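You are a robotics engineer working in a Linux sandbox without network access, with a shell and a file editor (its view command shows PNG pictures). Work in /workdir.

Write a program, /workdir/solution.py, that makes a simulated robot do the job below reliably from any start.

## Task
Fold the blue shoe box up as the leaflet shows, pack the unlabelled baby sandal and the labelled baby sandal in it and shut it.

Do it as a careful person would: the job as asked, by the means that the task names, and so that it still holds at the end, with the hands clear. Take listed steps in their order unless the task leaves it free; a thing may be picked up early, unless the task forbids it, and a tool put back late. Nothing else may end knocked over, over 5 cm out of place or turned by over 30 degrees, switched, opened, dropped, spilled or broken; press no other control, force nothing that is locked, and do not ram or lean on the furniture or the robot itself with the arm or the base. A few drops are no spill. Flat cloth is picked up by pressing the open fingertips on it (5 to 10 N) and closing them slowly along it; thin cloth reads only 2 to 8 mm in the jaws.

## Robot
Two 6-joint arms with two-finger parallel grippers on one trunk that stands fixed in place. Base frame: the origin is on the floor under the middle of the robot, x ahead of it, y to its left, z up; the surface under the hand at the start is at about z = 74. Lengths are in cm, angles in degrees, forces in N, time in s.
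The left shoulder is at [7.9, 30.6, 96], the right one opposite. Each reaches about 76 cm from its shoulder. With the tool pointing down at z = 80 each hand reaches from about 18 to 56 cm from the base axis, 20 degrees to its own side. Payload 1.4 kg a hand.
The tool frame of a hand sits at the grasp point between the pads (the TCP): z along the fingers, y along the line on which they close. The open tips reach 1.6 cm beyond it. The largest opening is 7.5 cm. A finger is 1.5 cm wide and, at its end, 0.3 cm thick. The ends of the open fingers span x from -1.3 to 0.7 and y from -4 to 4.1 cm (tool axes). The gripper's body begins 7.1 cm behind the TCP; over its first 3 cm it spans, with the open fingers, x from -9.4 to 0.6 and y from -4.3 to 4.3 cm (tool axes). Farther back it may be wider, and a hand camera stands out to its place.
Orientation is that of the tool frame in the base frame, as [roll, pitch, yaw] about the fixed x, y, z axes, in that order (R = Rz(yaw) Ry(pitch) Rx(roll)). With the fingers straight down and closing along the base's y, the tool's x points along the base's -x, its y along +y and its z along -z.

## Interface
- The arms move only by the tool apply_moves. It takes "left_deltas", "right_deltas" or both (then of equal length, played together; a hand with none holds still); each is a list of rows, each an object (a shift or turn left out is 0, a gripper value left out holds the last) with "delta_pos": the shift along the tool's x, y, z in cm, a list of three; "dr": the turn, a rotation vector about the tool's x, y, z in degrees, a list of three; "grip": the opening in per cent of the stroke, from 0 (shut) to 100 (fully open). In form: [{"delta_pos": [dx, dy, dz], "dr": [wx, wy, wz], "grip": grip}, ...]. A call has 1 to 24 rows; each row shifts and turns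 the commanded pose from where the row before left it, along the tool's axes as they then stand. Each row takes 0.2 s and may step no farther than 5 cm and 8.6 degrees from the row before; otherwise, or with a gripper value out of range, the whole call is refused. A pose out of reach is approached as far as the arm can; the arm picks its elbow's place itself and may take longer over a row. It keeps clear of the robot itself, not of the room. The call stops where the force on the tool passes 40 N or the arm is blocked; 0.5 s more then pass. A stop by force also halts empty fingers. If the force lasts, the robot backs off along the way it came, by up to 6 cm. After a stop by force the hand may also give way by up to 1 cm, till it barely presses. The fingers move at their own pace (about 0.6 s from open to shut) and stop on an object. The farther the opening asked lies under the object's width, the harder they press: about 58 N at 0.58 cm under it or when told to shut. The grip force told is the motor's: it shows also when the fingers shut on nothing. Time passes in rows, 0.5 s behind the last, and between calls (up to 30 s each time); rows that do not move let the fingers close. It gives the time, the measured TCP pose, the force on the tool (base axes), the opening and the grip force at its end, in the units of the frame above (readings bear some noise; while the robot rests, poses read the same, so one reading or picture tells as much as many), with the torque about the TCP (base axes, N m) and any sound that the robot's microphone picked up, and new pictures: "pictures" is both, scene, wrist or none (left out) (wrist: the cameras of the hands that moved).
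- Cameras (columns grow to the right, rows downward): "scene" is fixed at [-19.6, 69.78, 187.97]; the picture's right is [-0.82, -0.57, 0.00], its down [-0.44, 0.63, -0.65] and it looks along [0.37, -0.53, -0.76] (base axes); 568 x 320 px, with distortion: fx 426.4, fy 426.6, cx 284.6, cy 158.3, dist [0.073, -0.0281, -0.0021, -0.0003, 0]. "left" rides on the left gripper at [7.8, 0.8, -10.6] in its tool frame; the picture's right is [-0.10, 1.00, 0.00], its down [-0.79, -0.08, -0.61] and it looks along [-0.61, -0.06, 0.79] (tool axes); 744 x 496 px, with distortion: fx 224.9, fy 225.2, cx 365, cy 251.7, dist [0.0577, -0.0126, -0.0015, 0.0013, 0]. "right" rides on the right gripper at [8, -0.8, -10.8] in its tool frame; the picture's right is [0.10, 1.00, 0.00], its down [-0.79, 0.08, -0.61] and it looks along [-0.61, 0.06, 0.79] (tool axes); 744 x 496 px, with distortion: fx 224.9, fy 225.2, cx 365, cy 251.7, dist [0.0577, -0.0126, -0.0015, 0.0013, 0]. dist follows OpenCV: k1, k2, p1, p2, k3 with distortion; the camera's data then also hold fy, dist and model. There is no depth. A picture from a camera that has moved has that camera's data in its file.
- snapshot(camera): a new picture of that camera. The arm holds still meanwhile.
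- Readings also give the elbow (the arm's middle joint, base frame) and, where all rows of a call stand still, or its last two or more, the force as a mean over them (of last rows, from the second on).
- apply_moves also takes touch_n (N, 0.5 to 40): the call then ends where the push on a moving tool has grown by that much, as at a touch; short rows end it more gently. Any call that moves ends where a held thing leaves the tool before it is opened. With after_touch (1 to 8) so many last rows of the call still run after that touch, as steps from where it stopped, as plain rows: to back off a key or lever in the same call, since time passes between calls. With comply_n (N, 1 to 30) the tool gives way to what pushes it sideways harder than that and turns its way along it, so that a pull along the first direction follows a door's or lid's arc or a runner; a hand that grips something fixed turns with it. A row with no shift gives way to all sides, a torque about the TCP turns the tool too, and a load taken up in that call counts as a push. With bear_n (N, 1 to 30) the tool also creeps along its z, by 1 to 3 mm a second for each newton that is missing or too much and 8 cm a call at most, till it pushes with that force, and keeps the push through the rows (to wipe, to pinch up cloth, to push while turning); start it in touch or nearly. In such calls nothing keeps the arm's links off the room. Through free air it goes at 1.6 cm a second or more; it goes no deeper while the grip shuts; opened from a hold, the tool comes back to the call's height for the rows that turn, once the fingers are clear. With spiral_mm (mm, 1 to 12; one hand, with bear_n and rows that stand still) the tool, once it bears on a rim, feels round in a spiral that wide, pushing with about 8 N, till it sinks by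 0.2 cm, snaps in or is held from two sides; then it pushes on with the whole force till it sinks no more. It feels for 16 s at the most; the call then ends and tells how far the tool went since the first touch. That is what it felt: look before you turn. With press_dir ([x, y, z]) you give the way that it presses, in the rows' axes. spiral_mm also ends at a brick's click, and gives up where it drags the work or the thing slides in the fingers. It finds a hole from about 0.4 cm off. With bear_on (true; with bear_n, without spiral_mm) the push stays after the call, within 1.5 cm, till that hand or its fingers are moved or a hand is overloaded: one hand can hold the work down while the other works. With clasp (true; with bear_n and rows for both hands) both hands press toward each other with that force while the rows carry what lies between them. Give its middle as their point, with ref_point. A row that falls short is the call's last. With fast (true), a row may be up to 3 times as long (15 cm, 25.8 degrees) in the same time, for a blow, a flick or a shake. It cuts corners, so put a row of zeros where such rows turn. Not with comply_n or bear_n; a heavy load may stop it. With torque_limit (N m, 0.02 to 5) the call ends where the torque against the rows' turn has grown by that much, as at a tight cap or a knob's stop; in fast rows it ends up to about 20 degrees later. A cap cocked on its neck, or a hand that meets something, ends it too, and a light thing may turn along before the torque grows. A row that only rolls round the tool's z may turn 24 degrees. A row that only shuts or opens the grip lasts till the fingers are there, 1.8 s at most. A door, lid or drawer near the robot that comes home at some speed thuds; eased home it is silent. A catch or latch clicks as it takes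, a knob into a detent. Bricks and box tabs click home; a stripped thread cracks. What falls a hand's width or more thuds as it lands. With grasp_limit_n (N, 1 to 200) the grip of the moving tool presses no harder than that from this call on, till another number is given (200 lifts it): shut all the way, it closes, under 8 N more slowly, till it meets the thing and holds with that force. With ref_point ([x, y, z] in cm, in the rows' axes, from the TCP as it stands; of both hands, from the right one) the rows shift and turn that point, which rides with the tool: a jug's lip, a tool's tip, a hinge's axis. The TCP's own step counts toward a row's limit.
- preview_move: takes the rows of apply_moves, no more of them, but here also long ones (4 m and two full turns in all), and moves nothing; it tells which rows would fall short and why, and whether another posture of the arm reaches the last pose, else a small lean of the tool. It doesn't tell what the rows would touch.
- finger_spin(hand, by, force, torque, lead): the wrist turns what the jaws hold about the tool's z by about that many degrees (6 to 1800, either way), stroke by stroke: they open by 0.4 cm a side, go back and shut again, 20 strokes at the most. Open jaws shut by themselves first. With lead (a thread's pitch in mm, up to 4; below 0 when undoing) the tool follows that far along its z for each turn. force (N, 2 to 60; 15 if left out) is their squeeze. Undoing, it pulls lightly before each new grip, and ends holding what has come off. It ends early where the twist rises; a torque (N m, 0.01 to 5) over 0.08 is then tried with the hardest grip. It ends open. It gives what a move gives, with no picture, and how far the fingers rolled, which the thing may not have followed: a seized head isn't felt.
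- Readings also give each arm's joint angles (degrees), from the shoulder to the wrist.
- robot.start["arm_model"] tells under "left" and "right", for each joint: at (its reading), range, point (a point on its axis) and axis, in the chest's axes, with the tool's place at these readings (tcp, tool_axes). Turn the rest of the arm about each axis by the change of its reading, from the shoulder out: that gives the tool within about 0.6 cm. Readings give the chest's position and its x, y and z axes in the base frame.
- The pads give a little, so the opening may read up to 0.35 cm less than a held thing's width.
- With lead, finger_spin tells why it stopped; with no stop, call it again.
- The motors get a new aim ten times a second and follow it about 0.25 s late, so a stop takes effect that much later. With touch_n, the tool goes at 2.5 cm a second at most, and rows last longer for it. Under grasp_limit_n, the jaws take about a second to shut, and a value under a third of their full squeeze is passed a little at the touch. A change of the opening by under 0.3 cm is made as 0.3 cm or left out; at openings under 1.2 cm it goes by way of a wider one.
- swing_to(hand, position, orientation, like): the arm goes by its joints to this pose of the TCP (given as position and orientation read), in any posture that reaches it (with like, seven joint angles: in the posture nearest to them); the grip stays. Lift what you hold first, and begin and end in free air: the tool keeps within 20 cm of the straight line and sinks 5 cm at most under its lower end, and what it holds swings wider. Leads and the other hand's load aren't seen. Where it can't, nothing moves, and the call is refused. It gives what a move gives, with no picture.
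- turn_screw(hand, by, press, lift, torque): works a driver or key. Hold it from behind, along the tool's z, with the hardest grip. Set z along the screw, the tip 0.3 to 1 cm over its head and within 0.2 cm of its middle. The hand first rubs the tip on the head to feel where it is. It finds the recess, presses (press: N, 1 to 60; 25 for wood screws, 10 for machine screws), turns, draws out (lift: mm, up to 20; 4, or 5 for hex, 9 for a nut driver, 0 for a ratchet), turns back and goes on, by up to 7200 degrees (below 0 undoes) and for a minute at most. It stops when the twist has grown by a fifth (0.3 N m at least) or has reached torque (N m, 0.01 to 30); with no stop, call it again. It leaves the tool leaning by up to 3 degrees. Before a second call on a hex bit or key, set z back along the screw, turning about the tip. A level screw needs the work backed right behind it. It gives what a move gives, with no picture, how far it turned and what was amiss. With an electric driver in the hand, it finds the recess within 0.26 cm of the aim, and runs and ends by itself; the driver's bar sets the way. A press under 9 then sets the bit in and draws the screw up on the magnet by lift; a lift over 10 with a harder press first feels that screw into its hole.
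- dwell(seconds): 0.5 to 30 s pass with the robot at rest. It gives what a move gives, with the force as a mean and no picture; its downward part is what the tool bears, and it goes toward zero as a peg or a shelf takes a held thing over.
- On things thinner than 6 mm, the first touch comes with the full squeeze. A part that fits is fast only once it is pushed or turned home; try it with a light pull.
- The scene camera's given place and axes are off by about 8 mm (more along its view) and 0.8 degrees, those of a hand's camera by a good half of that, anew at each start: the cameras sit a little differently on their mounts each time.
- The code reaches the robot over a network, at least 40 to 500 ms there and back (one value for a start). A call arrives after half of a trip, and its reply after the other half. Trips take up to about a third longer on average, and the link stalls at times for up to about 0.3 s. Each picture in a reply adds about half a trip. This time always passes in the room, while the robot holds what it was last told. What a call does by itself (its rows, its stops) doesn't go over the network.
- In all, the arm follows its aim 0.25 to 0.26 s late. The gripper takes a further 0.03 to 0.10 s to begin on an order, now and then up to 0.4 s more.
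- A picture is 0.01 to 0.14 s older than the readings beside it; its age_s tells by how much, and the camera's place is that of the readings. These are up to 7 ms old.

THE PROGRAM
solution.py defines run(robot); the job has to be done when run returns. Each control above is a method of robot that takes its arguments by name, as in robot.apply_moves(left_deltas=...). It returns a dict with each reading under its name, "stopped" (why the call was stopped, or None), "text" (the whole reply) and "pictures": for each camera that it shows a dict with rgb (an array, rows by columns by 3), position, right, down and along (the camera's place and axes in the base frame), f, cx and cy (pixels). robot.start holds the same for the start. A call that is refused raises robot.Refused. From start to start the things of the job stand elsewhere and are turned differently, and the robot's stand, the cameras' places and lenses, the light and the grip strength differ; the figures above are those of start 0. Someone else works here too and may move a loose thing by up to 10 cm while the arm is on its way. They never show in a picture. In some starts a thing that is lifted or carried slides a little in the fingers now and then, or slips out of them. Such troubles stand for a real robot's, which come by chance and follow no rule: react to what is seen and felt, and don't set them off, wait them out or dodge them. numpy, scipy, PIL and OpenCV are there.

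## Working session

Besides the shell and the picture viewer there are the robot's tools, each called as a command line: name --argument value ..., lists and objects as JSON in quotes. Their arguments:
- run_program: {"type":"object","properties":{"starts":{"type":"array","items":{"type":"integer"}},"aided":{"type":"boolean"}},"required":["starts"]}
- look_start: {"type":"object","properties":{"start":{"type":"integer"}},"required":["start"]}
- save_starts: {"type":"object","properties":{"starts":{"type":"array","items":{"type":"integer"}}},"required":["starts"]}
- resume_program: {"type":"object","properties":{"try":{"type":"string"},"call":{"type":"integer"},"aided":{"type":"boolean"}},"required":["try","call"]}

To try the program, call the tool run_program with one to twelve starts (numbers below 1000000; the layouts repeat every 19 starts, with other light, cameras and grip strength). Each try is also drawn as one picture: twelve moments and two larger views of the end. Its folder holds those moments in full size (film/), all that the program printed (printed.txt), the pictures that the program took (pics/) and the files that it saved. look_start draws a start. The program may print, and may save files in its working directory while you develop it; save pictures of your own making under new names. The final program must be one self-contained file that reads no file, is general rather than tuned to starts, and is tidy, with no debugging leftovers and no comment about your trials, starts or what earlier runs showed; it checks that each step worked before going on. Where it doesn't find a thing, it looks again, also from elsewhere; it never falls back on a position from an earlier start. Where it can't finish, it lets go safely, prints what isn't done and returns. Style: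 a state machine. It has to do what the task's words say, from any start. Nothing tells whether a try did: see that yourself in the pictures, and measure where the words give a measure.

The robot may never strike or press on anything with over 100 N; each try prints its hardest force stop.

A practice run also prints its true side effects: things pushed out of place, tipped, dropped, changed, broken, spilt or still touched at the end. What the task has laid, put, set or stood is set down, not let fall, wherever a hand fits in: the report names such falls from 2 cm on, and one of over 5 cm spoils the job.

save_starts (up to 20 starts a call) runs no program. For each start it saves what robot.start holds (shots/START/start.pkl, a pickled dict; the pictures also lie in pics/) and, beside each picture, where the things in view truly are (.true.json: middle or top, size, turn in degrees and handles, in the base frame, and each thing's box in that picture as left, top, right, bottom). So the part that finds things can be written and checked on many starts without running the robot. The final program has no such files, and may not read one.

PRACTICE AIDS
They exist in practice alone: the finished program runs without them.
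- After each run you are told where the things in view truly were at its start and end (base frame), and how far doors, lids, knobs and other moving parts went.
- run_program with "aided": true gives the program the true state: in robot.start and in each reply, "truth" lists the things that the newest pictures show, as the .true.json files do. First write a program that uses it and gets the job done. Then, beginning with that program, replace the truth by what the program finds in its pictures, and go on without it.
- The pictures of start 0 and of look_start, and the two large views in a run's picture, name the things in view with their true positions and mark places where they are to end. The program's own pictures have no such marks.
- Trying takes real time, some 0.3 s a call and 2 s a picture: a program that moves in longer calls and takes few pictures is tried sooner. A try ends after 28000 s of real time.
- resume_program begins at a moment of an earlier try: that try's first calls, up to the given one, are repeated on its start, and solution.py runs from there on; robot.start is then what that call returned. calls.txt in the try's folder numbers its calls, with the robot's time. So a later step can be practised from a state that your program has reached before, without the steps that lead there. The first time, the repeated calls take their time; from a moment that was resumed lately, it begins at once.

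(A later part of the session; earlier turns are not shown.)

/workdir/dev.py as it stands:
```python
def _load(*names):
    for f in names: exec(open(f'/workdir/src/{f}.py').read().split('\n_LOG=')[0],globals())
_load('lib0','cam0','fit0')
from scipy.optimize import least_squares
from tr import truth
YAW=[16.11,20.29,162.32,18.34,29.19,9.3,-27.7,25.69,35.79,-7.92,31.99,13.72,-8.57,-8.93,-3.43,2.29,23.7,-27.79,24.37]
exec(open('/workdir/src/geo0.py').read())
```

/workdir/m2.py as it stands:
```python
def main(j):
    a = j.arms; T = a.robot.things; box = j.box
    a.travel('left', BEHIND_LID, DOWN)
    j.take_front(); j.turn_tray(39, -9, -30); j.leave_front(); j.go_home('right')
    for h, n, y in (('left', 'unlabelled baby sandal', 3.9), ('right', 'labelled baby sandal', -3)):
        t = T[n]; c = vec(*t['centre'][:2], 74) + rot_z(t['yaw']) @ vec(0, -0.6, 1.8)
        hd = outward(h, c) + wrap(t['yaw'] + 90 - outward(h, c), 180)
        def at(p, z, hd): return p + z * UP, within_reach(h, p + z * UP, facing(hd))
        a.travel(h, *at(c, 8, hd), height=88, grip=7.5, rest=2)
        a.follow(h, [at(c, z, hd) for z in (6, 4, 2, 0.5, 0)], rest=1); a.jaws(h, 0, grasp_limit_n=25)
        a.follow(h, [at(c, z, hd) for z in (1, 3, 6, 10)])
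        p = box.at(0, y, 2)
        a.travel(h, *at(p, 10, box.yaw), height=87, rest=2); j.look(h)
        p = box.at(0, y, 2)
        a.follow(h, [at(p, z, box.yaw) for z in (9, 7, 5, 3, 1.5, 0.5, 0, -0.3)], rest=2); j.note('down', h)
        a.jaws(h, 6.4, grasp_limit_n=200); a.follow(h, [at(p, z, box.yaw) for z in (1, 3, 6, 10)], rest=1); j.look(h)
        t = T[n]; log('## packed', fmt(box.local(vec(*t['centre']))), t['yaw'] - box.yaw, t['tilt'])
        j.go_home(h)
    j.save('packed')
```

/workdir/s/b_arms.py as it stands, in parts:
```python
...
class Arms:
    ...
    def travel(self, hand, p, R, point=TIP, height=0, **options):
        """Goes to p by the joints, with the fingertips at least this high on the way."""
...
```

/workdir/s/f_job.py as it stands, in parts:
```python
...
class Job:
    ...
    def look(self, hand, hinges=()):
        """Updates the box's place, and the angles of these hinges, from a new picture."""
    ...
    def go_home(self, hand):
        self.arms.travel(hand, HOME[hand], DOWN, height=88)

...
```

```bash
cd /workdir && cat s/a_math.py s/c_model.py s/z_dev.py mk.py dry.py lg.sh fm.py
```

```text
"""Folds the blue shoe box up, packs the two baby sandals in it and shuts it.

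Lengths are in cm, angles in degrees, forces in N. The box frame lies in the middle of
the base, with y toward the lid and x toward the side that is farther from the robot.
"""
from typing import NamedTuple

import cv2
import numpy as np
from scipy.optimize import least_squares
from scipy.spatial.transform import Rotation


class Trouble(Exception):
    """A step did not work."""


# ---------------------------------------------------------------- vectors and turns

def vec(*parts):
    return np.array(parts, float)


def unit(v):
    return np.asarray(v, float) / np.linalg.norm(v)


def cos_sin(angle):
    return np.cos(np.radians(angle)), np.sin(np.radians(angle))


def rot_x(angle):
    c, s = cos_sin(angle)
    return np.array([[1, 0, 0], [0, c, -s], [0, s, c]])


def rot_y(angle):
    c, s = cos_sin(angle)
    return np.array([[c, 0, s], [0, 1, 0], [-s, 0, c]])


def rot_z(angle):
    c, s = cos_sin(angle)
    return np.array([[c, -s, 0], [s, c, 0], [0, 0, 1]])


def from_rotvec(turn):
    return cv2.Rodrigues(np.radians(turn))[0]


def to_rotvec(R):
    return np.degrees(Rotation.from_matrix(R).as_rotvec())


def bearing(v):
    return np.degrees(np.arctan2(v[1], v[0]))


def wrap(angle, period=360):
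    return (angle + period / 2) % period - period / 2


def sweep(first, last, step):
    """Evenly spaced values from first to last, at most one step apart."""
    return np.linspace(first, last, int(abs(last - first) / step) + 2)


UP = vec(0, 0, 1)
DOWN = np.diag([-1.0, 1.0, -1.0])


def facing(heading, tilt=0, lean=0):
    """Tool pointing down with its body toward the heading and its camera opposite.

    A tilt takes the fingertips toward the heading, a lean to the left of it.
    """
    return rot_z(heading) @ rot_y(-tilt) @ rot_x(lean) @ DOWN


# ---------------------------------------------------------------- arm kinematics

SIDE = {'left': 1, 'right': -1}
OTHER = {'left': 'right', 'right': 'left'}
UPPER_ARM, FOREARM, WRIST_LINK = 26.4, vec(24.5, 0, 6), 7.4
FOREARM_RISE = np.degrees(np.arctan2(FOREARM[2], FOREARM[0]))
WRIST_TO_TCP = vec(4.4, 0, 16.63)
JOINT_MIN = vec(-148, -88, FOREARM_RISE + 12, -88, -88, -118)
JOINT_MAX = vec(148, 118, 175, 88, 88, 118)
JOINT_STIFFNESS = vec(80, 80, 80, 10, 10, 10)  # N m per radian
TIP = vec(0, 0, 1.6)


def shoulder(hand):
    return vec(6, 30 * SIDE[hand], 96)


def forward(hand, q):
    """TCP position and tool axes at the joint angles q."""
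    R = rot_z(q[0])
    p = shoulder(hand) + 2 * R[:, 0]
    R = R @ rot_y(q[1])
    p = p + UPPER_ARM * R[:, 2]
    R = R @ rot_y(q[2] - 90)
    p = p + R @ FOREARM
    R = R @ rot_y(q[3] - 90)
    p = p - WRIST_LINK * R[:, 2]
    R = R @ rot_x(q[4]) @ rot_z(q[5]) @ DOWN
    return p + R @ WRIST_TO_TCP, R


def inverse(hand, p, R):
    """Joint angles for a TCP pose; a pose out of reach gives a straight elbow."""
    wrist = p - R @ WRIST_TO_TCP - shoulder(hand)
    swing = bearing(wrist)
    M = rot_z(-swing) @ R @ DOWN
    pitch = bearing((M[2, 2], M[0, 2]))
    c, s = cos_sin(pitch)
    out, up = np.hypot(*wrist[:2]) - 2 + WRIST_LINK * s, wrist[2] + WRIST_LINK * c
    fore = np.linalg.norm(FOREARM)
    cosine = (out ** 2 + up ** 2 - UPPER_ARM ** 2 - fore ** 2) / (2 * UPPER_ARM * fore)
    bend = np.degrees(np.arccos(np.clip(cosine, -1, 1)))
    c, s = cos_sin(bend)
    lift = bearing((up, out)) - bearing((UPPER_ARM + fore * c, fore * s))
    elbow = bend + FOREARM_RISE
    return vec(swing, lift, elbow, pitch + 180 - lift - elbow,
               np.degrees(np.arcsin(np.clip(-M[1, 2], -1, 1))), bearing((M[1, 1], M[1, 0])))


def joint_margin(q):
    return min((q - JOINT_MIN).min(), (JOINT_MAX - q).min())


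def joint_give(hand, q, point, force):
    """How far the soft joints yield when this tool point exerts the force."""
    def place(angles):
        p, R = forward(hand, angles)
        return (p + R @ point) / 100
    jacobian = np.array([place(q + 1e-3 * e) - place(q) for e in np.eye(6)]) / np.radians(1e-3)
    return np.degrees(jacobian @ force / JOINT_STIFFNESS)


def within_reach(hand, p, R, point=TIP, margin=8):
    """The tool axes, tilted away from the shoulder as far as the arm needs to get there."""
    axis = unit(np.cross(p - shoulder(hand), UP))
    for tilt in range(0, 50, 2):
        tilted = from_rotvec(axis * tilt) @ R
        if inverse(hand, p - tilted @ point, tilted)[2] > JOINT_MIN[2] + margin:
            break
    return tilted


def outward(hand, p):
    """The heading that needs no roll of the wrist at p."""
    return bearing(p - shoulder(hand))


# ---------------------------------------------------------------- cameras

class Camera:
    def __init__(self, p, R, lens, size):
        self.p, self.R, self.lens, self.size = p, R, lens, size

    @classmethod
    def of(cls, shot):
        lens = vec(shot['f'], shot['fy'], shot['cx'], shot['cy'], *shot['dist'])
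        R = np.column_stack([shot['right'], shot['down'], shot['along']])
        return cls(vec(*shot['position']), R, lens, shot['rgb'].shape[1::-1])

    def mirrored(self):
        lens = self.lens.copy()
        lens[2], lens[7] = self.size[0] - 1 - lens[2], -lens[7]
        return Camera(FLIP @ self.p, FLIP @ self.R * vec(-1, 1, 1), lens, self.size)

    def moved(self, change):
        return Camera(self.p + change[:3], from_rotvec(change[3:6]) @ self.R, self.lens, self.size)

    def on(self, p, R):
        """This camera, carried by a frame with the pose p, R."""
        return Camera(p + R @ self.p, R @ self.R, self.lens, self.size)

    def within(self, p, R):
        """This camera, expressed in a frame with the pose p, R."""
        return self.on(-R.T @ p, R.T)

    def project(self, points):
        fx, fy, cx, cy, k1, k2, p1, p2, k3 = self.lens
        local = (points - self.p) @ self.R
        x, y = np.moveaxis(local[..., :2] / np.maximum(local[..., 2:], 1e-3), -1, 0)
        r2 = np.minimum(x * x + y * y, 4.5)
        gain = 1 + r2 * (k1 + r2 * (k2 + r2 * k3))
        return np.stack([(x * gain + 2 * p1 * x * y + p2 * (r2 + 2 * x * x)) * fx + cx,
                         (y * gain + 2 * p2 * x * y + p1 * (r2 + 2 * y * y)) * fy + cy], -1)

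    def rays(self, pixels):
        fx, fy, cx, cy = self.lens[:4]
        matrix = np.array([[fx, 0, cx], [0, fy, cy], [0, 0, 1]])
        flat = cv2.undistortPointsIter(np.asarray(pixels, float).reshape(-1, 1, 2), matrix,
                                       self.lens[4:], None, None, (3, 30, 1e-7)).reshape(-1, 2)
        return np.column_stack([flat, np.ones(len(flat))]) @ self.R.T


# ---------------------------------------------------------------- the box

CARD = 0.17


def both_halves(*corners):
    return list(corners) + [(-x, y) for x, y in corners[::-1]]


def make_panels():
    """Name: (parent, outward direction, corners) on the flat blank; the hinge is at corner 0.

    The base's hinge is the edge on which the tray tips forward.
    """
    panels = {
        'base': (None, (0, 1), both_halves((8.62, -9.05), (8.62, 9.06))),
        'front wall': ('base', (0, -1), both_halves((8.6, -9.05), (8.6, -15.7))),
        'wall top': ('front wall', (0, -1), both_halves((8.35, -15.7), (8.35, -16.3))),
        'inner wall': ('wall top', (0, -1), both_halves((8.35, -16.3), (8.0, -22.8))),
        'back wall': ('base', (0, 1), both_halves((8.6, 9.06), (8.6, 15.72))),
        'lid': ('back wall', (0, 1), both_halves((8.23, 15.72), (8.23, 32.98))),
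        'flap': ('lid', (0, 1), both_halves((7.9, 32.98), (6.7, 38.9)))}
    side = [(8.62, -8.73), (15.3, -8.73), (15.3, 8.73), (8.62, 8.73)]
    ear = [(8.9, 8.76), (15.2, 8.76), (15.2, 12.95), (14.35, 14.76), (8.9, 14.76)]
    wing = [(8.23, 16.15), (9.4, 16.45), (10.6, 17.3), (11.8, 18.6), (13.0, 20.4), (14.2, 22.7),
            (14.2, 30.2), (8.23, 32.6)]
    for name, sx in (('near', -1), ('far', 1)):
        panels[name + ' side'] = ('base', (sx, 0), [(sx * x, y) for x, y in side])
        panels[name + ' wing'] = ('lid', (sx, 0), [(sx * x, y) for x, y in wing])
        for end, sy in (('front', -1), ('back', 1)):
            panels['%s %s ear' % (name, end)] = (name + ' side', (0, sy),
                                                 [(sx * x, sy * y) for x, y in ear])
    return panels


class Panel:
    def __init__(self, parent, out, corners):
        self.parent = parent
        self.corners = np.column_stack([corners, np.zeros(len(corners))])
        self.hinge = self.corners[0]
        self.axis = np.cross(vec(*out, 0), UP)
        sides = np.roll(self.corners, -1, 0) - self.corners
        lengths = np.linalg.norm(sides, axis=1)
        normals = np.cross(sides / lengths[:, None], UP)
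        self.normals = normals * np.sign(normals[0] @ (self.hinge - self.corners.mean(0)))
        self.limits = (self.normals * self.corners).sum(1)
        marks = [(corner + side * part, normal)
                 for corner, side, normal, length in zip(self.corners, sides, self.normals, lengths)
                 if length > 1.1 for part in sweep(0.4, length - 0.4, 0.6) / length]
        self.rim, self.rim_normals = map(np.array, zip(*marks))

    def distances(self, frame, origin, rays):
        """How many ray lengths from the origin each ray meets this panel, if at all."""
        p, R = frame
        origin, rays = R.T @ (origin - p), rays @ R
        far = -origin[2] / (rays[:, 2] + 1e-12)
        inside = ((origin + rays * far[:, None]) @ self.normals.T <= self.limits).all(1)
        return np.where(inside & (far > 0), far, np.inf)


PANELS = {name: Panel(*spec) for name, spec in make_panels().items()}
HINGES = list(PANELS)
ON_TABLE = UP * CARD / 2, np.eye(3)


def panel_frames(angles):
    """The pose of each panel in the box frame."""
    frames = {}
    for name, panel in PANELS.items():
        p, R = frames.get(panel.parent, ON_TABLE)
        turn = from_rotvec(panel.axis * angles[name])
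        frames[name] = p + R @ (panel.hinge - turn @ panel.hinge), R @ turn
    return frames


def carries(hinge, name):
    return name is not None and (name == hinge or carries(hinge, PANELS[name].parent))


class Box:
    """Where the box stands and how far each hinge is folded."""

    def __init__(self, x, y, yaw, table):
        self.origin, self.yaw = vec(x, y, table), yaw
        self.angles = dict.fromkeys(HINGES, 0.0)

    @property
    def axes(self):
        return rot_z(self.yaw)

    def at(self, *place):
        return self.origin + self.axes @ np.ravel(place)

    def local(self, p):
        return self.axes.T @ (p - self.origin)

    def on_panel(self, name, x, y, angles=None, flat=None):
        """Where a point of the blank is, and the axes of its panel, while one panel lies flat."""
        frames = panel_frames({**self.angles, **(angles or {})})
        (p, R), (p0, R0) = frames[name], frames.get(flat, ON_TABLE)
        return self.at(R0.T @ (p + R @ vec(x, y, 0) - p0) + UP * CARD / 2), self.axes @ R0.T @ R

# ---------------------------------------------------------------- development only
import pickle, base64, sys, traceback
np.set_printoptions(precision=1, suppress=True, linewidth=170)
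_LOG = open('log.txt', 'w')
def log(*a):
    _LOG.write(' '.join(str(x) for x in a) + '\n'); _LOG.flush()
def fmt(v): return '(' + ' '.join('%.1f' % x for x in v) + ')'
def short(k): return ''.join(w[0] for w in k.split()).upper() if k not in ('far wing', 'flap') else {'far wing': 'FWi', 'flap': 'FL'}[k]
def fang(A): return ' '.join('%s=%.0f' % (short(k), v) for k, v in A.items() if abs(v) > 1.9)
class Spy:
    def __init__(s, robot):
        s.r = robot; s.start = robot.start; s.Refused = robot.Refused; s.things = {}; s.n = 0; s.pics = 0; s.absorb(robot.start)
    def absorb(s, r):
        s.last = r
        for t in r.get('truth', []): s.things[t['name']] = t
        if r.get('stopped') or any('reach' in k for k in r): log('!! STOP', r['time'], r['stopped'], [str(r[k])[-120:] for k in r if 'reach' in k]); s.stops = getattr(s, '__dict__').get('stops', 0) + 1
        if s.__dict__.get('stops', 0) > 3: raise RuntimeError('too many stops')
        for k in r if 'time' in r else ():
            if not k.startswith(('left_', 'right_', 'chest', 'left joints', 'right joints')) and k not in ('time', 'stopped', 'text', 'pictures', 'truth', 'arm_model'): log('!! KEY', r.get('time'), k, str(r[k])[:150])
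        for l in r.get('text', '').split('\n') if 'time' in r else ():
            if l.strip() and not l.startswith(('left_', 'right_', 'chest', 'time', 'truth', 'left joints', 'right joints')): log('!! TEXT', r.get('time'), l[:200])
        return r
    def __getattr__(s, name):
        def call(**k):
            s.n += 1
            return s.absorb(getattr(s.r, name)(**k))
        return call
class Dev(Job):
    use_truth = True
    def true_angles(s):
        A = {}
        for n, t in s.arms.robot.things.items():
            if 'now' in t and 'shoe box' in n:
                n = n.replace('blue shoe box ', '').replace('lid ', '')
                a, b = ('far', 'near') if s.arms.mirrored else ('near', 'far')
                A[n.replace('left', a).replace('right', b)] = t['now']
        return A
    def true_box(s):
        b = s.arms.robot.things.get('blue shoe box')
        if b is None: return None
        x, y, z = b['centre']
        return vec(x, -y, wrap(180 - b['yaw']), b['tilt']) if s.arms.mirrored else vec(x, y, b['yaw'], b['tilt'])
    def note(s, tag, hand=None, point=TIP):
        a = s.arms; t = s.true_box(); o = ['##', tag, a.reply['time']]
        if hand:
            p, R = a.true_pose(hand, a.sent[hand])
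            o += ['tip', fmt(s.box.local(a.at(hand, point))), 'lag', fmt(s.box.axes.T @ (p + R @ point - a.at(hand, point))), 'w', a.width[hand]]
        log(*o, '' if t is None else fmt(t), fang(s.true_angles()))
    def view(s, hand):
        rgb, camera = Job.view(s, hand)
        if not DRY:
            s.k = getattr(s, 'k', 0) + 1
            pickle.dump(dict(hand=hand, rgb=rgb, cam=camera.__dict__, box=s.box and dict(s.box.__dict__), true=s.true_box(), angles=s.true_angles(), things=s.arms.robot.things,
                             pose={h: (s.arms.at(h, 0 * TIP), s.arms.axes(h), s.arms.width[h]) for h in SIDE}, hinges=getattr(s, 'asked', ()), time=s.arms.reply['time']), open('view%03d.pkl' % s.k, 'wb'))
        return rgb, camera
    def look(s, hand, hinges=()):
        s.asked = hinges
        if DRY:
            for n in hinges: s.box.angles[n] = DRY(s, n)
            return True
        if s.use_truth:
            s.arms.picture('scene') if s.scene else None
            s.box.angles.update({k: v if abs(v) > 1 else 0 for k, v in s.true_angles().items()})
        fit = Job.look(s, hand, hinges); t = s.true_box(); T = s.true_angles()
        log('look', s.k, hand[0], s.arms.reply['time'], fit and (int(fit.count), round(float(fit.error), 2)), 'off', fit and fmt(fit.change[2:5]), 'box', fmt([*s.box.origin[:2], s.box.yaw]), '' if t is None else 'err ' + fmt(np.r_[s.box.origin[:2], s.box.yaw] - t[:3]),
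            fang({k: v for k, v in s.box.angles.items() if k in hinges}), '| dA', fang({k: s.box.angles[k] - T[k] for k in T}))
        if s.use_truth: s.box.angles.update({k: v if abs(v) > 1 else 0 for k, v in T.items()})
        return fit
    scene = False
    def save(s, name):
        if DRY: return
        c = dict(s.calibration.__dict__, brightest=None, views=None, mounts={h: m.__dict__ for h, m in s.calibration.mounts.items()})
        rest = {k: v for k, v in s.__dict__.items() if k not in ('arms', 'calibration', 'box')}
        pickle.dump(dict(arms={k: v for k, v in s.arms.__dict__.items() if k in ('mirrored', 'offset', 'shift', 'sent')}, cal=c, box=s.box.__dict__, rest=rest, things=s.arms.robot.things, time=s.arms.reply['time']), open(name + '.ck', 'wb'))
        log('CHECKPOINT', name, s.arms.reply['time'])
    def load(s, d):
        s.arms.__dict__.update(d['arms']); s.arms.take(s.arms.robot.start); s.__dict__.update(d['rest'])
        s.arms.robot.things = {**d['things'], **s.arms.robot.things}
        s.calibration = Calibration.__new__(Calibration); s.calibration.__dict__.update(d['cal'])
        s.calibration.mounts = {h: Camera(**m) for h, m in d['cal']['mounts'].items()}
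        s.box = Box(0, 0, 0, 74); s.box.__dict__.update(d['box']); s.box.angles.setdefault('base', 0)
    def truth_start(s):
        s.calibration = Calibration(s.arms); s.calibration.places.append(s.true_box()[:3])
        for h in SIDE: s.arms.swing(h, HOME[h], DOWN)
        if DRY: s.box = Box(*s.true_box()[:3], 74); return
        s.survey(); log('calib', len(s.calibration.views), s.calibration.errors, s.calibration.table, s.calibration.places)
DRY = None
def run(robot):
    j = Dev(Spy(robot)); globals()['JOB'] = j
    if STATE: j.load(pickle.loads(base64.b64decode(STATE)))
    try: main(j)
    except Exception:
        log('!! EXC', traceback.format_exc()[-600:])
        if DRY: raise
import sys,base64,pickle,glob,re
# mk.py 'python body of main(j)' [run checkpoint]
body=sys.argv[1]; state='None'
if body.endswith('.py'): body=open(body).read()
else: body='def main(j):\n'+''.join('    '+l+'\n' for l in body.split('\n'))
if len(sys.argv)>2:
    run,name=sys.argv[2:4]; run=glob.glob(f'runs/{run}*')[0]; b=open(f'{run}/{name}.ck','rb').read(); state=repr(base64.b64encode(b).decode()); t=pickle.loads(b)['time']
    print(run,[l.strip() for l in open(f'{run}/calls.txt') if abs(float(l.split()[1])-t)<0.06])
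open('solution.py','w').write(''.join(open(f).read() for f in sorted(glob.glob('s/[a-z]_*.py')))+f'STATE={state}\n'+body)
import sys,os,pickle,numpy as np,base64,warnings
from scipy.spatial.transform import Rotation as Rot
warnings.simplefilter('ignore')
os.makedirs('/tmp/dry',exist_ok=True); src=open('/workdir/solution.py').read(); os.chdir('/tmp/dry')
G={}; exec(compile(src,'/workdir/solution.py','exec'),G); st=int(sys.argv[1]) if len(sys.argv)>1 else 15
LIM=float(sys.argv[2]) if len(sys.argv)>2 else 1.5
sys.path.insert(0,'/workdir'); from tr import truth
import dev as D
SEQ={}
def dry_angle(j,n):
    k=SEQ[n]=SEQ.get(n,-1)+1
    seq=[12 if j.box.angles[n]<20 else 83,86] if "side" in n else [25] if n=="back wall" else [0,70] if n=="flap" else [0,85]
    return seq[min(k,len(seq)-1)]
G['DRY']=dry_angle
A=G['Arms']; order=A.order
class Pose(tuple): pass
def noforce(s,hand,point,p,R,force=None):
    o=Pose(order(s,hand,point,p,R,force*np.array([1,1,0]) if os.environ.get('SLIP') and force is not None else None))
    o.forced=order(s,hand,point,p,R,force); return o
A.order=noforce
from scipy.spatial import cKDTree
def linkgap(a,b):
    cut=lambda S:(S[0][S[1]>=9],S[1][S[1]>=9])
    return min(D.gap(cut(a),b),D.gap(a,cut(b)))
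play=A.play; LAST={}
def checked(s,paths,**k):
    w=(9,); b=99
    for goals in list(zip(*paths.values()))[::-2][::-1]:
        for h,g in zip(paths,goals): LAST[h]=getattr(g,'forced',g)
        S={h:D.arm_skin(h,*LAST.get(h,s.sent[h]),s.width[h]) for h in ('left','right')}; w=min(w,linkgap(*S.values()))
        for h in paths: X,I=S[h]; b=min(b,X[(I<9)&(X[:,2]<84.5),0].min(initial=99))
    if b<18: print(where(),'| command body %.1f'%b)
    if w[0]<LIM+1: print(where(),'| command',float(w[0]),w[1:])
    return play(s,paths,**k)
A.play=checked
def where():
    f=sys._getframe(); o=[]
    while f:
        if f.f_code.co_filename.endswith('solution.py') and isinstance(f.f_locals.get('self'),G['Job']): o.append(f.f_code.co_name+':'+str(f.f_lineno)+(' '+str(f.f_locals['name']) if 'name' in f.f_locals and not o else ''))
        f=f.f_back
    return ' < '.join(o[:3])
GRID={n:(lambda g:np.vstack([g[(g@P.normals.T<=P.limits).all(1)],P.rim]))(np.array([[x,y,0] for x in np.arange(-15.3,15.4,.6) for y in np.arange(-23,39,.6)])) for n,P in G['PANELS'].items()}
def cardtree():
    b=G['JOB'].box
    if b is None: return cKDTree(np.zeros((1,3)))
    return cKDTree(np.vstack([(GRID[n]@R.T+p)@b.axes.T+b.origin for n,(p,R) in G['panel_frames'](b.angles).items()]))
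class Mock:
    class Refused(Exception): pass
    def __init__(s):
        s.start=pickle.load(open(f'/workdir/shots/{st}/start.pkl','rb')); s.start['truth']=list(truth(st).values()); s.t=0; s.n=0
        s.P={h:(np.array(s.start[h+'_position']),D.rpy(s.start[h+'_orientation'])) for h in ('left','right')}; s.w={'left':7.5,'right':7.5}
        if G.get('STATE'):
            d=pickle.loads(base64.b64decode(G['STATE'])); s.P=dict(d['arms']['sent']); s.start['truth']=list(d['things'].values()); s.start=s.reply()
    def reply(s):
        r=dict(s.start); s.t+=.6; s.n+=1; r['time']=round(s.t,1)
        for h,(p,R) in s.P.items():
            r[h+'_position']=list(p); r[h+'_orientation']=list(Rot.from_matrix(R).as_euler('xyz',degrees=True)); r[h+'_width']=s.w[h]
        return r
    def swing_to(s,hand,position,orientation): s.P[hand]=(np.array(position),D.rpy(orientation)); return s.reply()
    def snapshot(s,camera): return s.reply()
    def dwell(s,seconds): s.t+=seconds; return s.reply()
    def apply_moves(s,**k):
        worst=(9,); cw=(9,); K=cardtree(); body=99; low=99; mq=99; a=G['JOB'].arms
        N=max(len(k.get(h+'_deltas',[])) for h in s.P); assert N<=24
        for i in range(N):
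            for h in s.P:
                if h+'_deltas' not in k: continue
                r=k[h+'_deltas'][i]; p,R=s.P[h]; d=np.array(r.get('delta_pos',[0,0,0.])); w=np.array(r.get('dr',[0,0,0.]))
                assert np.linalg.norm(d)<=5 and np.linalg.norm(w)<=8.6,(d,w)
                s.P[h]=(p+R@d,R@Rot.from_rotvec(np.radians(w)).as_matrix()); s.w[h]=r.get('grip',s.w[h]/.075)*.075
                mq=min(mq,G['joint_margin'](G['inverse'](h,*s.P[h])))
            if i%2==0 or i==N-1:
                S={h:D.arm_skin(h,*(s.P[h] if a.mirrored else a.true_pose(h,s.P[h])),s.w[h]) for h in s.P}
                worst=min(worst,D.gap(*S.values())+(i,))
                for h in S:
                    if h+'_deltas' in k:
                        X,I=S[h]; m=(I<9)&(X[:,2]<84.5)
                        if m.any(): body=min(body,X[m,0].min())
                        m=(I!=0)&(I!=2); d=K.query(X[m],distance_upper_bound=3)[0]; cw=min(cw,(round(d.min(),1),h,D.PART[I[m][d.argmin()]]))
                        low=min(low,X[(I>3)|(I==1)|(I==3),2].min())
        o=[]
        if worst[0]<LIM: o.append(f'hands {float(worst[0])} {worst[1:]}')
        if cw[0]<1.2: o.append(f'card {float(cw[0])} {cw[1:]}')
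        if body<17.3: o.append(f'body x={body:.1f}')
        if low<76: o.append(f'low z={low:.1f}')
        if mq<3: o.append(f'joint {mq:.1f}')
        if o: print(where(),'|',*o)
        s.t+=.2*N
        return s.reply()
m=Mock()
try: G['run'](m); print('dry ok',m.n,'calls',round(m.t),'s')
except Exception:
    import traceback; print(traceback.format_exc()[-900:])
#!/bin/bash
d=$(ls -dt runs/*/ | head -1); echo $d; date +%T; grep -E "${1:-.}" $d/log.txt | sed -E 's/ (IW|WT|FW|NS|FS|NFE|FFE|NBE|FBE)=(8[6-9]|9[0-2])\b//g' | cut -c1-${2:-200} | head -${3:-60}
import cv2,glob,sys,os,numpy as np
d=sorted(glob.glob('/workdir/runs/*/'),key=os.path.getmtime)[-1] if len(sys.argv)<3 else glob.glob(f'/workdir/runs/{sys.argv[2]}*/')[0]
f=sorted(glob.glob(d+'film/*')); ids=[int(x) for x in sys.argv[1].split(',')]; T=[]
for i in ids:
    im=cv2.imread(f[i]); im=cv2.resize(im[40:340,120:480],None,fx=1.3,fy=1.3); cv2.putText(im,os.path.basename(f[i]),(4,16),0,.5,(0,255,255),1); T.append(im)
while len(T)%3 and len(T)>3: T.append(T[0]*0)
cv2.imwrite('/workdir/v/a.png',np.vstack([np.hstack(T[i:i+3]) for i in range(0,len(T),3)])); print([os.path.basename(x) for x in f])
```

```bash
cd /workdir && cat s/d_fit.py; cat m1.py; cat m3.py
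```

```text
# ---------------------------------------------------------------- seeing the box

def colour_levels(rgb):
    """How much bluer than red each pixel is, plainly and relative to its brightness."""
    red, blue = rgb[..., 0].astype(np.float32), rgb[..., 2].astype(np.float32)
    return blue - red, (blue - red) / (blue + red + 12)


def sample(image, pixels):
    pixels = pixels.astype(np.float32)
    return cv2.remap(image, pixels[..., 0], pixels[..., 1], cv2.INTER_LINEAR,
                     borderMode=cv2.BORDER_CONSTANT, borderValue=np.nan)


def nearest_card(frames, origin, rays):
    return np.min([PANELS[name].distances(frame, origin, rays)
                   for name, frame in frames.items()], 0)


def rim_points(camera, name, frame):
    """A panel's rim as the camera sees it, with the way across the rim at each point."""
    (p, R), panel = frame, PANELS[name]
    points, outs = p + panel.rim @ R.T, panel.rim_normals @ R.T
    across = np.cross(points - camera.p, np.cross(outs, R[:, 2]))
    across *= (np.sign((across * outs).sum(1)) / (np.linalg.norm(across, axis=1) + 1e-9))[:, None]
    return points + np.outer(np.sign(across @ R[:, 2]), R[:, 2]) * CARD / 2, across


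def image_normals(camera, points, across):
    along = camera.project(points + 0.01 * np.cross(across, points - camera.p) / 20)
    pixels = camera.project(points)
    normals = (along - pixels)[:, ::-1] * vec(1, -1)
    normals /= np.linalg.norm(normals, axis=1, keepdims=True) + 1e-12
    sense = np.sign(((camera.project(points + 0.01 * across) - pixels) * normals).sum(1))
    return pixels, normals * sense[:, None]


def silhouette(camera, frames):
    """The rim points that have no card behind them, their way out and their panels."""
    rims = [rim_points(camera, name, frame) for name, frame in frames.items()]
    points, across = (np.vstack(part) for part in zip(*rims))
    owners = np.repeat(list(frames), [len(rim[0]) for rim in rims])
    rays = points - camera.p
    beside = rays + across * 0.02 * np.linalg.norm(rays, axis=1, keepdims=True)
    free = np.isinf(nearest_card(frames, camera.p, beside)) & (rays @ camera.R[:, 2] > 3)
    return points[free], across[free], owners[free]


def find_edges(levels, pixels, normals, reach):
    """How far along each normal the blue ends on the table, and whether it does."""
    steps, gap = np.arange(-reach - 4, reach + 4.01, 0.5), 6
    plain, ratio = (sample(level, pixels[:, None] + steps[:, None] * normals[:, None])
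                    for level in levels)
    crossing = (ratio[:, :-2 * gap] > 0.25) & (ratio[:, 2 * gap:] < -0.15)
    drop = np.nan_to_num(plain[:, gap - 2:-gap - 2] - plain[:, gap + 2:2 - gap]) * crossing
    drop *= np.exp(-0.5 * (steps[gap:-gap] / (0.8 * reach)) ** 2)
    best, rows = drop.argmax(1), np.arange(len(drop))
    window = plain[rows[:, None], best[:, None] + np.arange(2 * gap + 1)]
    share = np.clip((window - window[:, -1:]) / (window[:, :1] - window[:, -1:] + 1e-6), 0, 1)
    offsets = steps[best] + 0.5 * (share.sum(1) - 0.5)
    return offsets, (drop[rows, best] > 8) & np.isfinite(offsets)


class Fit:
    """Camera pose and hinge angles that lay the box's silhouette on a picture.

    The camera is in the box frame; `spread` is the covariance of its shift and turn.
    """

    def __init__(self, rgb, camera, angles, spread, slack, reaches):
        levels = colour_levels(rgb)
        prior = np.diag([0] * 6 + [slack.get(name, 0.3) ** -2 for name in HINGES])
        prior[:6, :6] = np.linalg.inv(spread)
        self.change, self.count, self.error = np.zeros(len(prior)), 0, np.inf
        for reach in (*reaches, None):
            self.camera = camera.moved(self.change)
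            self.angles = {name: angles[name] + more for name, more in zip(HINGES, self.change[6:])}
            if reach:
                self.refine(levels, prior, reach)

    def refine(self, levels, prior, reach):
        camera, frames = self.camera, panel_frames(self.angles)
        points, across, owners = silhouette(camera, frames)
        pixels, normals = image_normals(camera, points, across)
        offsets, found = find_edges(levels, pixels, normals, reach)
        self.count = found.sum()
        if self.count < 10:
            return
        points, pixels, normals = points[found], pixels[found], normals[found]
        offsets, owners = offsets[found], owners[found]
        slope = np.column_stack([((camera.project(points + 1e-3 * e) - pixels) * normals).sum(1)
                                 for e in np.eye(3)]) / 1e-3
        columns = [-slope, -np.radians(np.cross(points - camera.p, slope))]
        for name in HINGES:
            (p, R), panel = frames[name], PANELS[name]
            motion = np.radians(np.cross(R @ panel.axis, points - p - R @ panel.hinge))
            columns.append((motion * slope).sum(1)
                           * np.isin(owners, [n for n in PANELS if carries(name, n)]))
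        jacobian, scale, step = np.column_stack(columns), max(reach / 5, 0.6), 0 * self.change
        for _ in range(4):
            misses = jacobian @ step - offsets
            weights = 1 / (scale ** 2 + misses ** 2)
            self.sureness = jacobian.T @ (jacobian * weights[:, None]) + prior
            step = step - np.linalg.solve(self.sureness, jacobian.T @ (weights * misses)
                                          + prior @ (self.change + step))
        self.change = self.change + step
        self.error = np.sqrt(np.minimum((jacobian @ step - offsets) ** 2, 4).mean())


# ---------------------------------------------------------------- calibrating the arms

OPEN_TIPS = np.array([[0.7, 3.9, 1.45], [0.7, -3.9, 1.45]])


def find_fingertip(bright, guess):
    """The pixel of a dark fingertip's point near the guess, or None."""
    x0, y0 = int(guess[0]) - 24, int(guess[1]) - 24
    patch = cv2.GaussianBlur(bright[y0:y0 + 48, x0:x0 + 48].astype(np.float32), (0, 0), 0.6)
    patch = cv2.resize(patch, None, fx=4, fy=4, interpolation=cv2.INTER_CUBIC)
    dark = np.percentile(patch[-24:], 12)
    behind = cv2.dilate(cv2.medianBlur(np.clip(patch, 0, 255).astype(np.uint8), 9),
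                        np.ones((25, 25)))
    mask = patch < dark + np.maximum(0.5 * (behind - dark), 14)
    count, labels, stats, _ = cv2.connectedComponentsWithStats(mask.astype(np.uint8))
    rising = [k for k in range(1, count) if stats[k, 1] + stats[k, 3] == 192 and stats[k, 4] > 500]
    if not rising:
        return None
    finger = max(rising, key=lambda k: stats[k, 4])
    top = stats[finger, 1]
    columns = np.nonzero(labels[top + 4:top + 24] == finger)[1]
    if not (8 < top < 160 and 200 < len(columns) < 900):
        return None
    return vec(x0 + (columns.mean() + 0.5) / 4 - 0.5, y0 + top / 4 - 0.5)


class Calibration:
    """Finds joint offsets, camera mounts and the table's height from views of the flat blank."""

    LIKELY = vec(1.2, 3, 3, 3.5, 2, 3.5, 0.45, 0.45, 0.45, 0.45, 0.45, 0.45)
    VIEW_NOISE = np.diag(vec(0.15, 0.15, 0.12, 0.25, 0.25, 0.17) ** 2)

    def __init__(self, arms):
        self.errors = {hand: np.zeros(12) for hand in SIDE}
        self.mounts, self.brightest, self.views, self.places, self.table = {}, {}, [], [], 74.0
        for hand in SIDE:
            rgb, camera = arms.seen(arms.robot.start['pictures'][arms.real(hand)])
            start = arms.reflect(read_pose(arms.robot.start, arms.real(hand)))
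            self.mounts[hand], self.brightest[hand] = camera.within(*start), rgb.max(2)

    def camera(self, hand, joints, errors=None):
        errors = self.errors[hand] if errors is None else errors
        return self.mounts[hand].moved(errors[6:]).on(*forward(hand, joints + errors[:6]))

    def add_view(self, hand, joints, rgb):
        """Takes in a view of the blank at its latest place, made with open jaws."""
        x, y, yaw = self.places[-1]
        camera = self.camera(hand, joints).within(vec(x, y, self.table), rot_z(yaw))
        fit = Fit(rgb, camera, dict.fromkeys(HINGES, 0), np.diag(vec(3, 3, 3, 8, 8, 8) ** 2), {},
                  (40, 30, 20, 14, 8, 5, 3, 3))
        self.brightest[hand] = np.maximum(self.brightest[hand], rgb.max(2))
        good = fit.count > 70 and fit.error < 0.9
        if good:
            spread = 4 * np.linalg.inv(fit.sureness)[:6, :6] + self.VIEW_NOISE
            self.views.append((hand, joints, len(self.places) - 1, fit.camera,
                               np.linalg.inv(np.linalg.cholesky(spread))))
        return good

    def solve(self):
        tips = {hand: [find_fingertip(self.brightest[hand], pixel)
                       for pixel in self.mounts[hand].project(OPEN_TIPS)] for hand in SIDE}

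        def unpack(values):
            return dict(zip(SIDE, values[:24].reshape(2, 12))), values[24], values[25:].reshape(-1, 3)

        def misses(values):
            errors, table, places = unpack(values)
            parts = [[(table - 74) / 0.3], ((places - self.places) / vec(10, 10, 30)).ravel()]
            for hand in SIDE:
                expected = self.mounts[hand].moved(errors[hand][6:]).project(OPEN_TIPS)
                parts += [errors[hand] / self.LIKELY]
                parts += [(a - b) / 0.4 for a, b in zip(expected, tips[hand]) if b is not None]
            for hand, joints, index, seen, weight in self.views:
                x, y, yaw = places[index]
                camera = self.camera(hand, joints, errors[hand]).within(vec(x, y, table), rot_z(yaw))
                parts.append(weight @ np.r_[camera.p - seen.p, to_rotvec(camera.R @ seen.R.T)])
            return np.concatenate(parts)

        guess = np.r_[self.errors['left'], self.errors['right'], self.table, np.ravel(self.places)]
        best = least_squares(misses, guess, loss='soft_l1', f_scale=2, max_nfev=15)
        self.errors, self.table, places = unpack(best.x)
        self.places = list(places)

def main(j):
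    for h in SIDE: j.go_home(h)
    j.stand_up('near side', *STANCES['near side'][2:]); j.fold_panel('far side')
    j.save('sides')
    j.fold_ears(); j.save('ears')
    st = Stroke('right', (0, -9.05), (0, -22.8), -90, 15)
    j.hold(Hold('left', -0.5, 4.5, -10, 20, -14))
    j.look_at(st, [])
    ok = j.pry(st, 5.5); j.note('pried %s' % ok)
    st = Stroke('right', (0, -9.05), (0, -22.7), 0)
    j.look_at(st, ['front wall'])
    j.save('ajar_front')
    j.roll_front('right')
    j.look('right')
    j.save('front')
def main(j):
    hold, st = STANCES['far side'][2:]
    j.hold(hold); j.look_at(st, ['far side']); j.crease(st, 10); j.arms.wait(2); j.note('rest')
    a = j.arms; hinge, way, leaning = j.arc(st); R = leaning(5); pad = st.pad(3)
    place = lambda q: hinge + way(q) * 4.6
    for force, waits in ((3.5, (2,)), (3.5, (30,)), (3.5, (30, 30, 30)), (8, (2,)), (13, (2,)), (13, (30,))):
        a.follow('right', [(place(60) + 4 * UP, R), (place(60), R)] + [(place(q), R, way(q + 90) * np.interp(q, (75, 130, 140), (0.5, 3.5, force))) for q in sweep(75, 140, 8)], pad, grip=3, rest=2)
        j.note('pushed %s' % force, 'right', pad)
        for w in waits: a.wait(w); j.note('held %s' % w, 'right', pad)
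        a.follow('right', [(place(q), R) for q in (135, 125, 110, 95, 80, 66, 60)], pad, rest=3); j.note('rest')
        a.wait(5); j.note('rest+5')
```

```bash
cd /workdir && python3 - <<'E'
s=open('m2.py').read()
s=s.replace("        a.travel(h, *at(p, 10, box.yaw), height=87, rest=2); j.look(h)","        if h == 'left': a.travel(h, *at(box.at(-17, 7, 2), 10, box.yaw), height=86)\n        a.travel(h, *at(p, 10, box.yaw), height=86, rest=2); j.look(h)")
s=s.replace("        j.go_home(h)\n","        if h == 'left': a.travel(h, *at(box.at(-17, 7, 2), 12, box.yaw), height=88)\n        j.go_home(h)\n")
open('m2.py','w').write(s)
E
python3 mk.py m2.py 053 flap; python3 dry.py 15; cat src/geo0.py | head -70
```

```text
runs/053_start15 ['251 654.0 s apply_moves']
 | card 0.2 ('left', 'f1up')
 | card 0.4 ('right', 'f2up')
dry ok 28 calls 54 s
from scipy.spatial import ConvexHull
def boxpts(x,y,z): return np.array([[a,b,c] for a in x for b in y for c in z],float)
def cyl(a,b,r,n=10):
    a,b=V(*a),V(*b); d=unit(b-a); u=unit(np.cross(d,[.3,.5,.8])); v=np.cross(d,u)
    return np.array([e+r*(np.cos(t)*u+np.sin(t)*v) for e in (a,b) for t in np.arange(n)*2*np.pi/n])
def finger_parts(w):
    out=[]
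    for s in (1,-1):
        lower=[(.6,0,1.6),(-.7,0,1.6),(.6,.3,1.6),(-.7,.3,1.6),(.6,0,-3.2),(.6,1.7,-3.2),(-4.8,0,-3.2),(-4.8,1.7,-3.2)]
        upper=[(.6,0,-3.2),(.6,1.7,-3.2),(-4.8,0,-3.2),(-4.8,1.7,-3.2),(.6,0,-6.3),(.6,2.5,-6.3),(-9.6,0,-6.3),(-9.6,2.5,-6.3),(-9.6,0,-5.7),(-9.6,2.5,-5.7)]
        out+=[(np.array(P)+V(0,w/2,0))*V(1,s,1) for P in (lower,upper)]
    return out
def hand_parts(h,w):
    k=SIDE[h]
    return finger_parts(w)+[boxpts((-9.6,.6),(-4.5,4.5),(-8,-6.3)),cyl((-4.4,0,-8),(-4.4,0,-19.5),3),boxpts((-9.2,-7),(-2.5,2.5),(-10,-8)),
        boxpts((-2,9),(.8*k-.4,.8*k+.4),(-12.2,-11.4)),boxpts((7,11.5),(.8*k-2.3,.8*k+2.3),(-14,-9.5))]
def arm_parts(h,p,R,w):
    q=ik(h,p,R); P=fk(h,q,True)[2]; A=rz(q[0])@ry(q[1]+q[2]+q[3]-180)
    return [X@R.T+p for X in hand_parts(h,w)]+[cyl(P[3]+A@V(3,0,0),P[3]+A@V(8.5,0,0),2.9),cyl(P[2]-A@V(0,4,0),P[2]+A@V(0,4,0),3.2),cyl(P[2],P[3]+A@V(5,0,0),2.5),cyl(P[1],P[2],3)]
def draw_parts(im,c,parts,col=(0,255,255),sc=1):
    for X in parts:
        H=ConvexHull(X)
        for i,(s,nb) in enumerate(zip(H.simplices,H.neighbors)):
            for k in range(3):
                if H.equations[i,:3]@H.equations[nb[k],:3]<.999:
                    a,b=X[s[(k+1)%3]],X[s[(k+2)%3]]; P=a+np.linspace(0,1,8)[:,None]*(b-a)
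                    if ((P-c['p'])@c['R'][:,2]).min()>1: cv2.polylines(im,[np.round((project(c,P)+.5)*sc-.5).astype(np.int32)],False,col,1,cv2.LINE_AA)
from scipy.spatial import cKDTree
def skin(X,step=.7):
    H=ConvexHull(X); out=[]
    for s in H.simplices:
        a,b,c=X[s]; n=int(max(np.linalg.norm(b-a),np.linalg.norm(c-a),np.linalg.norm(c-b))/step)+1
        out+=[a+(b-a)*i/n+(c-a)*j/n for i in range(n+1) for j in range(n+1-i)]
    out=np.array(out); return out[np.unique(np.round(out/step*1.5),axis=0,return_index=True)[1]]
_SK={}
PART=['f1lo','f1up','f2lo','f2up','plate','cyl','bump','stalk','cam','phi','q5','link','fore','elbow']
def arm_skin(h,p,R,w):
    key=(h,round(w,1))
    if key not in _SK:
        S=[skin(X) for X in hand_parts(h,w)]; _SK[key]=(np.vstack(S),np.concatenate([[i]*len(s) for i,s in enumerate(S)]))
    if 'arm' not in _SK: _SK['arm']=[skin(X,1) for X in (cyl((3,0,-7.4),(9.2,0,-7.4),3),cyl((0,-4,0),(0,4,0),3.2),cyl((0,0,0),(5,0,-7.4),2.5),cyl((0,0,0),(-20,0,0),4.3),cyl((-17,0,0),(-24.5,0,-6),4.5))]
    q=ik(h,p,R); P=fk(h,q,True)[2]; A=rz(q[0])@ry(q[1]+q[2]+q[3]-180); F=rz(q[0])@ry(q[1]+q[2]-90)
    S=[X@(A if i<3 else F).T+P[2] for i,X in enumerate(_SK['arm'])]
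    return np.vstack([_SK[key][0]@R.T+p]+S),np.concatenate([_SK[key][1]]+[[9+i]*len(s) for i,s in enumerate(S)])
def gap(a,b):
    d,j=cKDTree(a[0]).query(b[0],distance_upper_bound=9); i=d.argmin()
    return (round(d[i],1),PART[a[1][j[i]]],PART[b[1][i]]) if d[i]<9 else (9,'','')
```

resume_program --try "053_start15" --call 251 --aided true

```text
start 15: the program ran to its end; ended at 720 s after 32 calls; force stops 0; side effects: none; picture: runs/057_start15/film.png
truly, at the start (base frame, cm): blue shoe box middle [36.0, -11.9, 74.1], turned 2.0 degrees; unlabelled baby sandal middle [31.0, 37.4, 76.6], turned -78.0 degrees; blue shoe box inside top [36.0, -11.7, 74.2], turned 2.0 degrees; labelled baby sandal middle [30.4, -47.1, 76.6], turned 114.0 degrees; folded child t-shirt middle [35.1, 60.8, 79.1], turned -90.0 degrees; blue shoe box lid flap middle [34.5, 23.9, 74.1], turned to 0.0 degrees (shut 90.0, open 0.0); folded child t-shirt middle [35.3, 61.5, 77.1], turned -89.0 degrees; folded child t-shirt middle [34.1, 60.9, 75.0], turned -91.0 degrees; tape dispenser middle [-7.0, -73.0, 99.6], turned -160.0 degrees; blue shoe box lid middle [35.0, 12.5, 74.1], turned to -0.0 degrees (shut 90.0, open 0.0); blue shoe box left lid wing middle [24.1, 12.4, 74.1], turned to -0.0 degrees (shut 90.0, open 0.0); blue shoe box inner wall middle [36.8, -31.4, 74.1], turned to -0.0 degrees (shut 90.0, open 0.0); blue shoe box left front ear middle [24.5, -24.1, 74.1], turned to -0.0 degrees (shut 90.0, open 0.0); blue shoe box wall top middle [36.6, -27.9, 74.1], turned to -0.0 degrees (shut 90.0, open 0.0); blue shoe box right lid wing middle [45.8, 13.3, 74.1], turned to 0.0 degrees (shut 90.0, open 0.0); blue shoe box front wall middle [36.5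, -24.3, 74.1], turned to -0.0 degrees (shut 90.0, open 0.0)
truly, at the end (base frame, cm): blue shoe box middle [39.1, -8.3, 74.1], turned -31.0 degrees; unlabelled baby sandal middle [40.7, -4.9, 76.9], turned -119.0 degrees; blue shoe box inside top [39.2, -8.2, 74.2], turned -31.0 degrees; labelled baby sandal middle [37.0, -10.7, 76.9], turned 60.0 degrees; folded child t-shirt middle [35.1, 60.8, 79.1], turned -90.0 degrees; blue shoe box wall top middle [34.6, -15.9, 80.8], turned to 87.1 degrees (shut 90.0, open 0.0); blue shoe box front wall middle [34.5, -16.1, 77.5], turned to 89.6 degrees (shut 90.0, open 0.0); blue shoe box left lid wing middle [43.2, 15.1, 83.1], turned to 86.4 degrees (shut 90.0, open 0.0); blue shoe box inner wall middle [34.8, -15.6, 77.5], turned to 92.3 degrees (shut 90.0, open 0.0); blue shoe box left front ear middle [29.7, -12.9, 77.5], turned to 89.6 degrees (shut 90.0, open 0.0); blue shoe box lid flap middle [54.8, 18.1, 87.0], turned to 67.1 degrees (shut 90.0, open 0.0); blue shoe box right side middle [46.6, -12.7, 77.5], turned to 89.2 degrees (shut 90.0, open 0.0); blue shoe box lid middle [50.8, 11.4, 80.6], turned to -1.5 degrees (shut 90.0, open 0.0); blue shoe box left side middle [31.7, -3.9, 77.5], turned to 89.2 degrees (shut 90.0, open 0.0); blue shoe box left back ear middle [38.8, 2.3, 77.5], turned to 86.3 degrees (shut 90.0, open 0.0); blue shoe box right lid wing middle [57.7, 6.5, 83.1], turned to 86.2 degrees (shut 90.0, open 0.0)
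truly, parts that move: blue shoe box lid flap turns from 90 (shut) to 0 (open) degrees: 0 at the start, 0 to 67.3 on the way, 67.1 at the end; blue shoe box lid turns from 90 (shut) to 0 (open) degrees: -0 at the start, -1.5 to -0 on the way, -1.5 at the end; blue shoe box left lid wing turns from 90 (shut) to 0 (open) degrees: -0 at the start, -0 to 86.4 on the way, 86.4 at the end; blue shoe box inner wall turns from 90 (shut) to 0 (open) degrees: -0 at the start, -0 to 92.4 on the way, 92.3 at the end; blue shoe box left front ear turns from 90 (shut) to 0 (open) degrees: -0 at the start, -0 to 89.6 on the way, 89.6 at the end; blue shoe box wall top turns from 90 (shut) to 0 (open) degrees: -0 at the start, -0 to 88 on the way, 87.1 at the end; blue shoe box right lid wing turns from 90 (shut) to 0 (open) degrees: 0 at the start, 0 to 86.2 on the way, 86.2 at the end; blue shoe box front wall turns from 90 (shut) to 0 (open) degrees: -0 at the start, -0 to 90 on the way, 89.6 at the end
```

```bash
cd /workdir && ./lg.sh '##|!!|CHECK|look' 200
```

```text
runs/057_start15/
05:08:26
look 36 r 657.7 (276, 0.97) off (0.1 -0.0 -0.6) box (38.9 -12.6 -20.1) err (0.0 -0.4 -0.1)  | dA FW=2 NS=2 BW=-2
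## turned 664.4 tip (0.1 -8.9 3.4) lag (-0.2 -0.6 -1.2) w 0.7 (38.9 -9.1 -30.0 0.0) FL=67 NW=86 FWi=86 BW=26
look 37 l 683.8 (173, 0.91) off (-0.2 0.2 0.4) box (38.6 -9.4 -30.1) err (-0.3 -0.3 -0.1)  | dA FW=3 FFE=-3 BW=-2 FBE=2 FS=4
## down 687.1 tip (0.2 4.2 3.2) lag (-0.2 -0.3 -1.5) w 3.68 (38.9 -9.1 -30.0 0.0) FL=67 NW=86 FWi=86 BW=26
look 38 l 690.4 (176, 0.99) off (-0.5 0.3 -0.1) box (38.9 -8.6 -31.2) err (-0.2 -0.3 -0.2)  | dA NFE=-2 FW=3 FFE=-4 NS=3 BW=-2 FS=5
## packed (-0.4 4.1 3.0) -87.76968651989503 0
look 39 r 709.7 (140, 0.87) off (-0.2 -0.0 -0.8) box (39.2 -8.9 -30.4) err (0.1 -0.6 0.6)  | dA NW=4 NFE=-2 FWi=2 FW=2 FFE=-2 BW=-4 FS=3
## down 712.9 tip (0.1 -2.9 2.6) lag (-0.1 -0.1 -0.9) w 4.14 (39.1 -8.3 -31.0 0.0) FL=67 NW=86 FWi=86 BW=26
look 40 r 716.3 (117, 0.8) off (-0.4 0.2 -0.8) box (39.1 -9.0 -30.6) err (-0.0 -0.7 0.4)  | dA L=-2 FWi=2 FW=3 FFE=-2 BW=-3 FS=3
## packed (-0.9 -2.5 3.0) 90.61790017814212 0
CHECKPOINT packed 719.7
```

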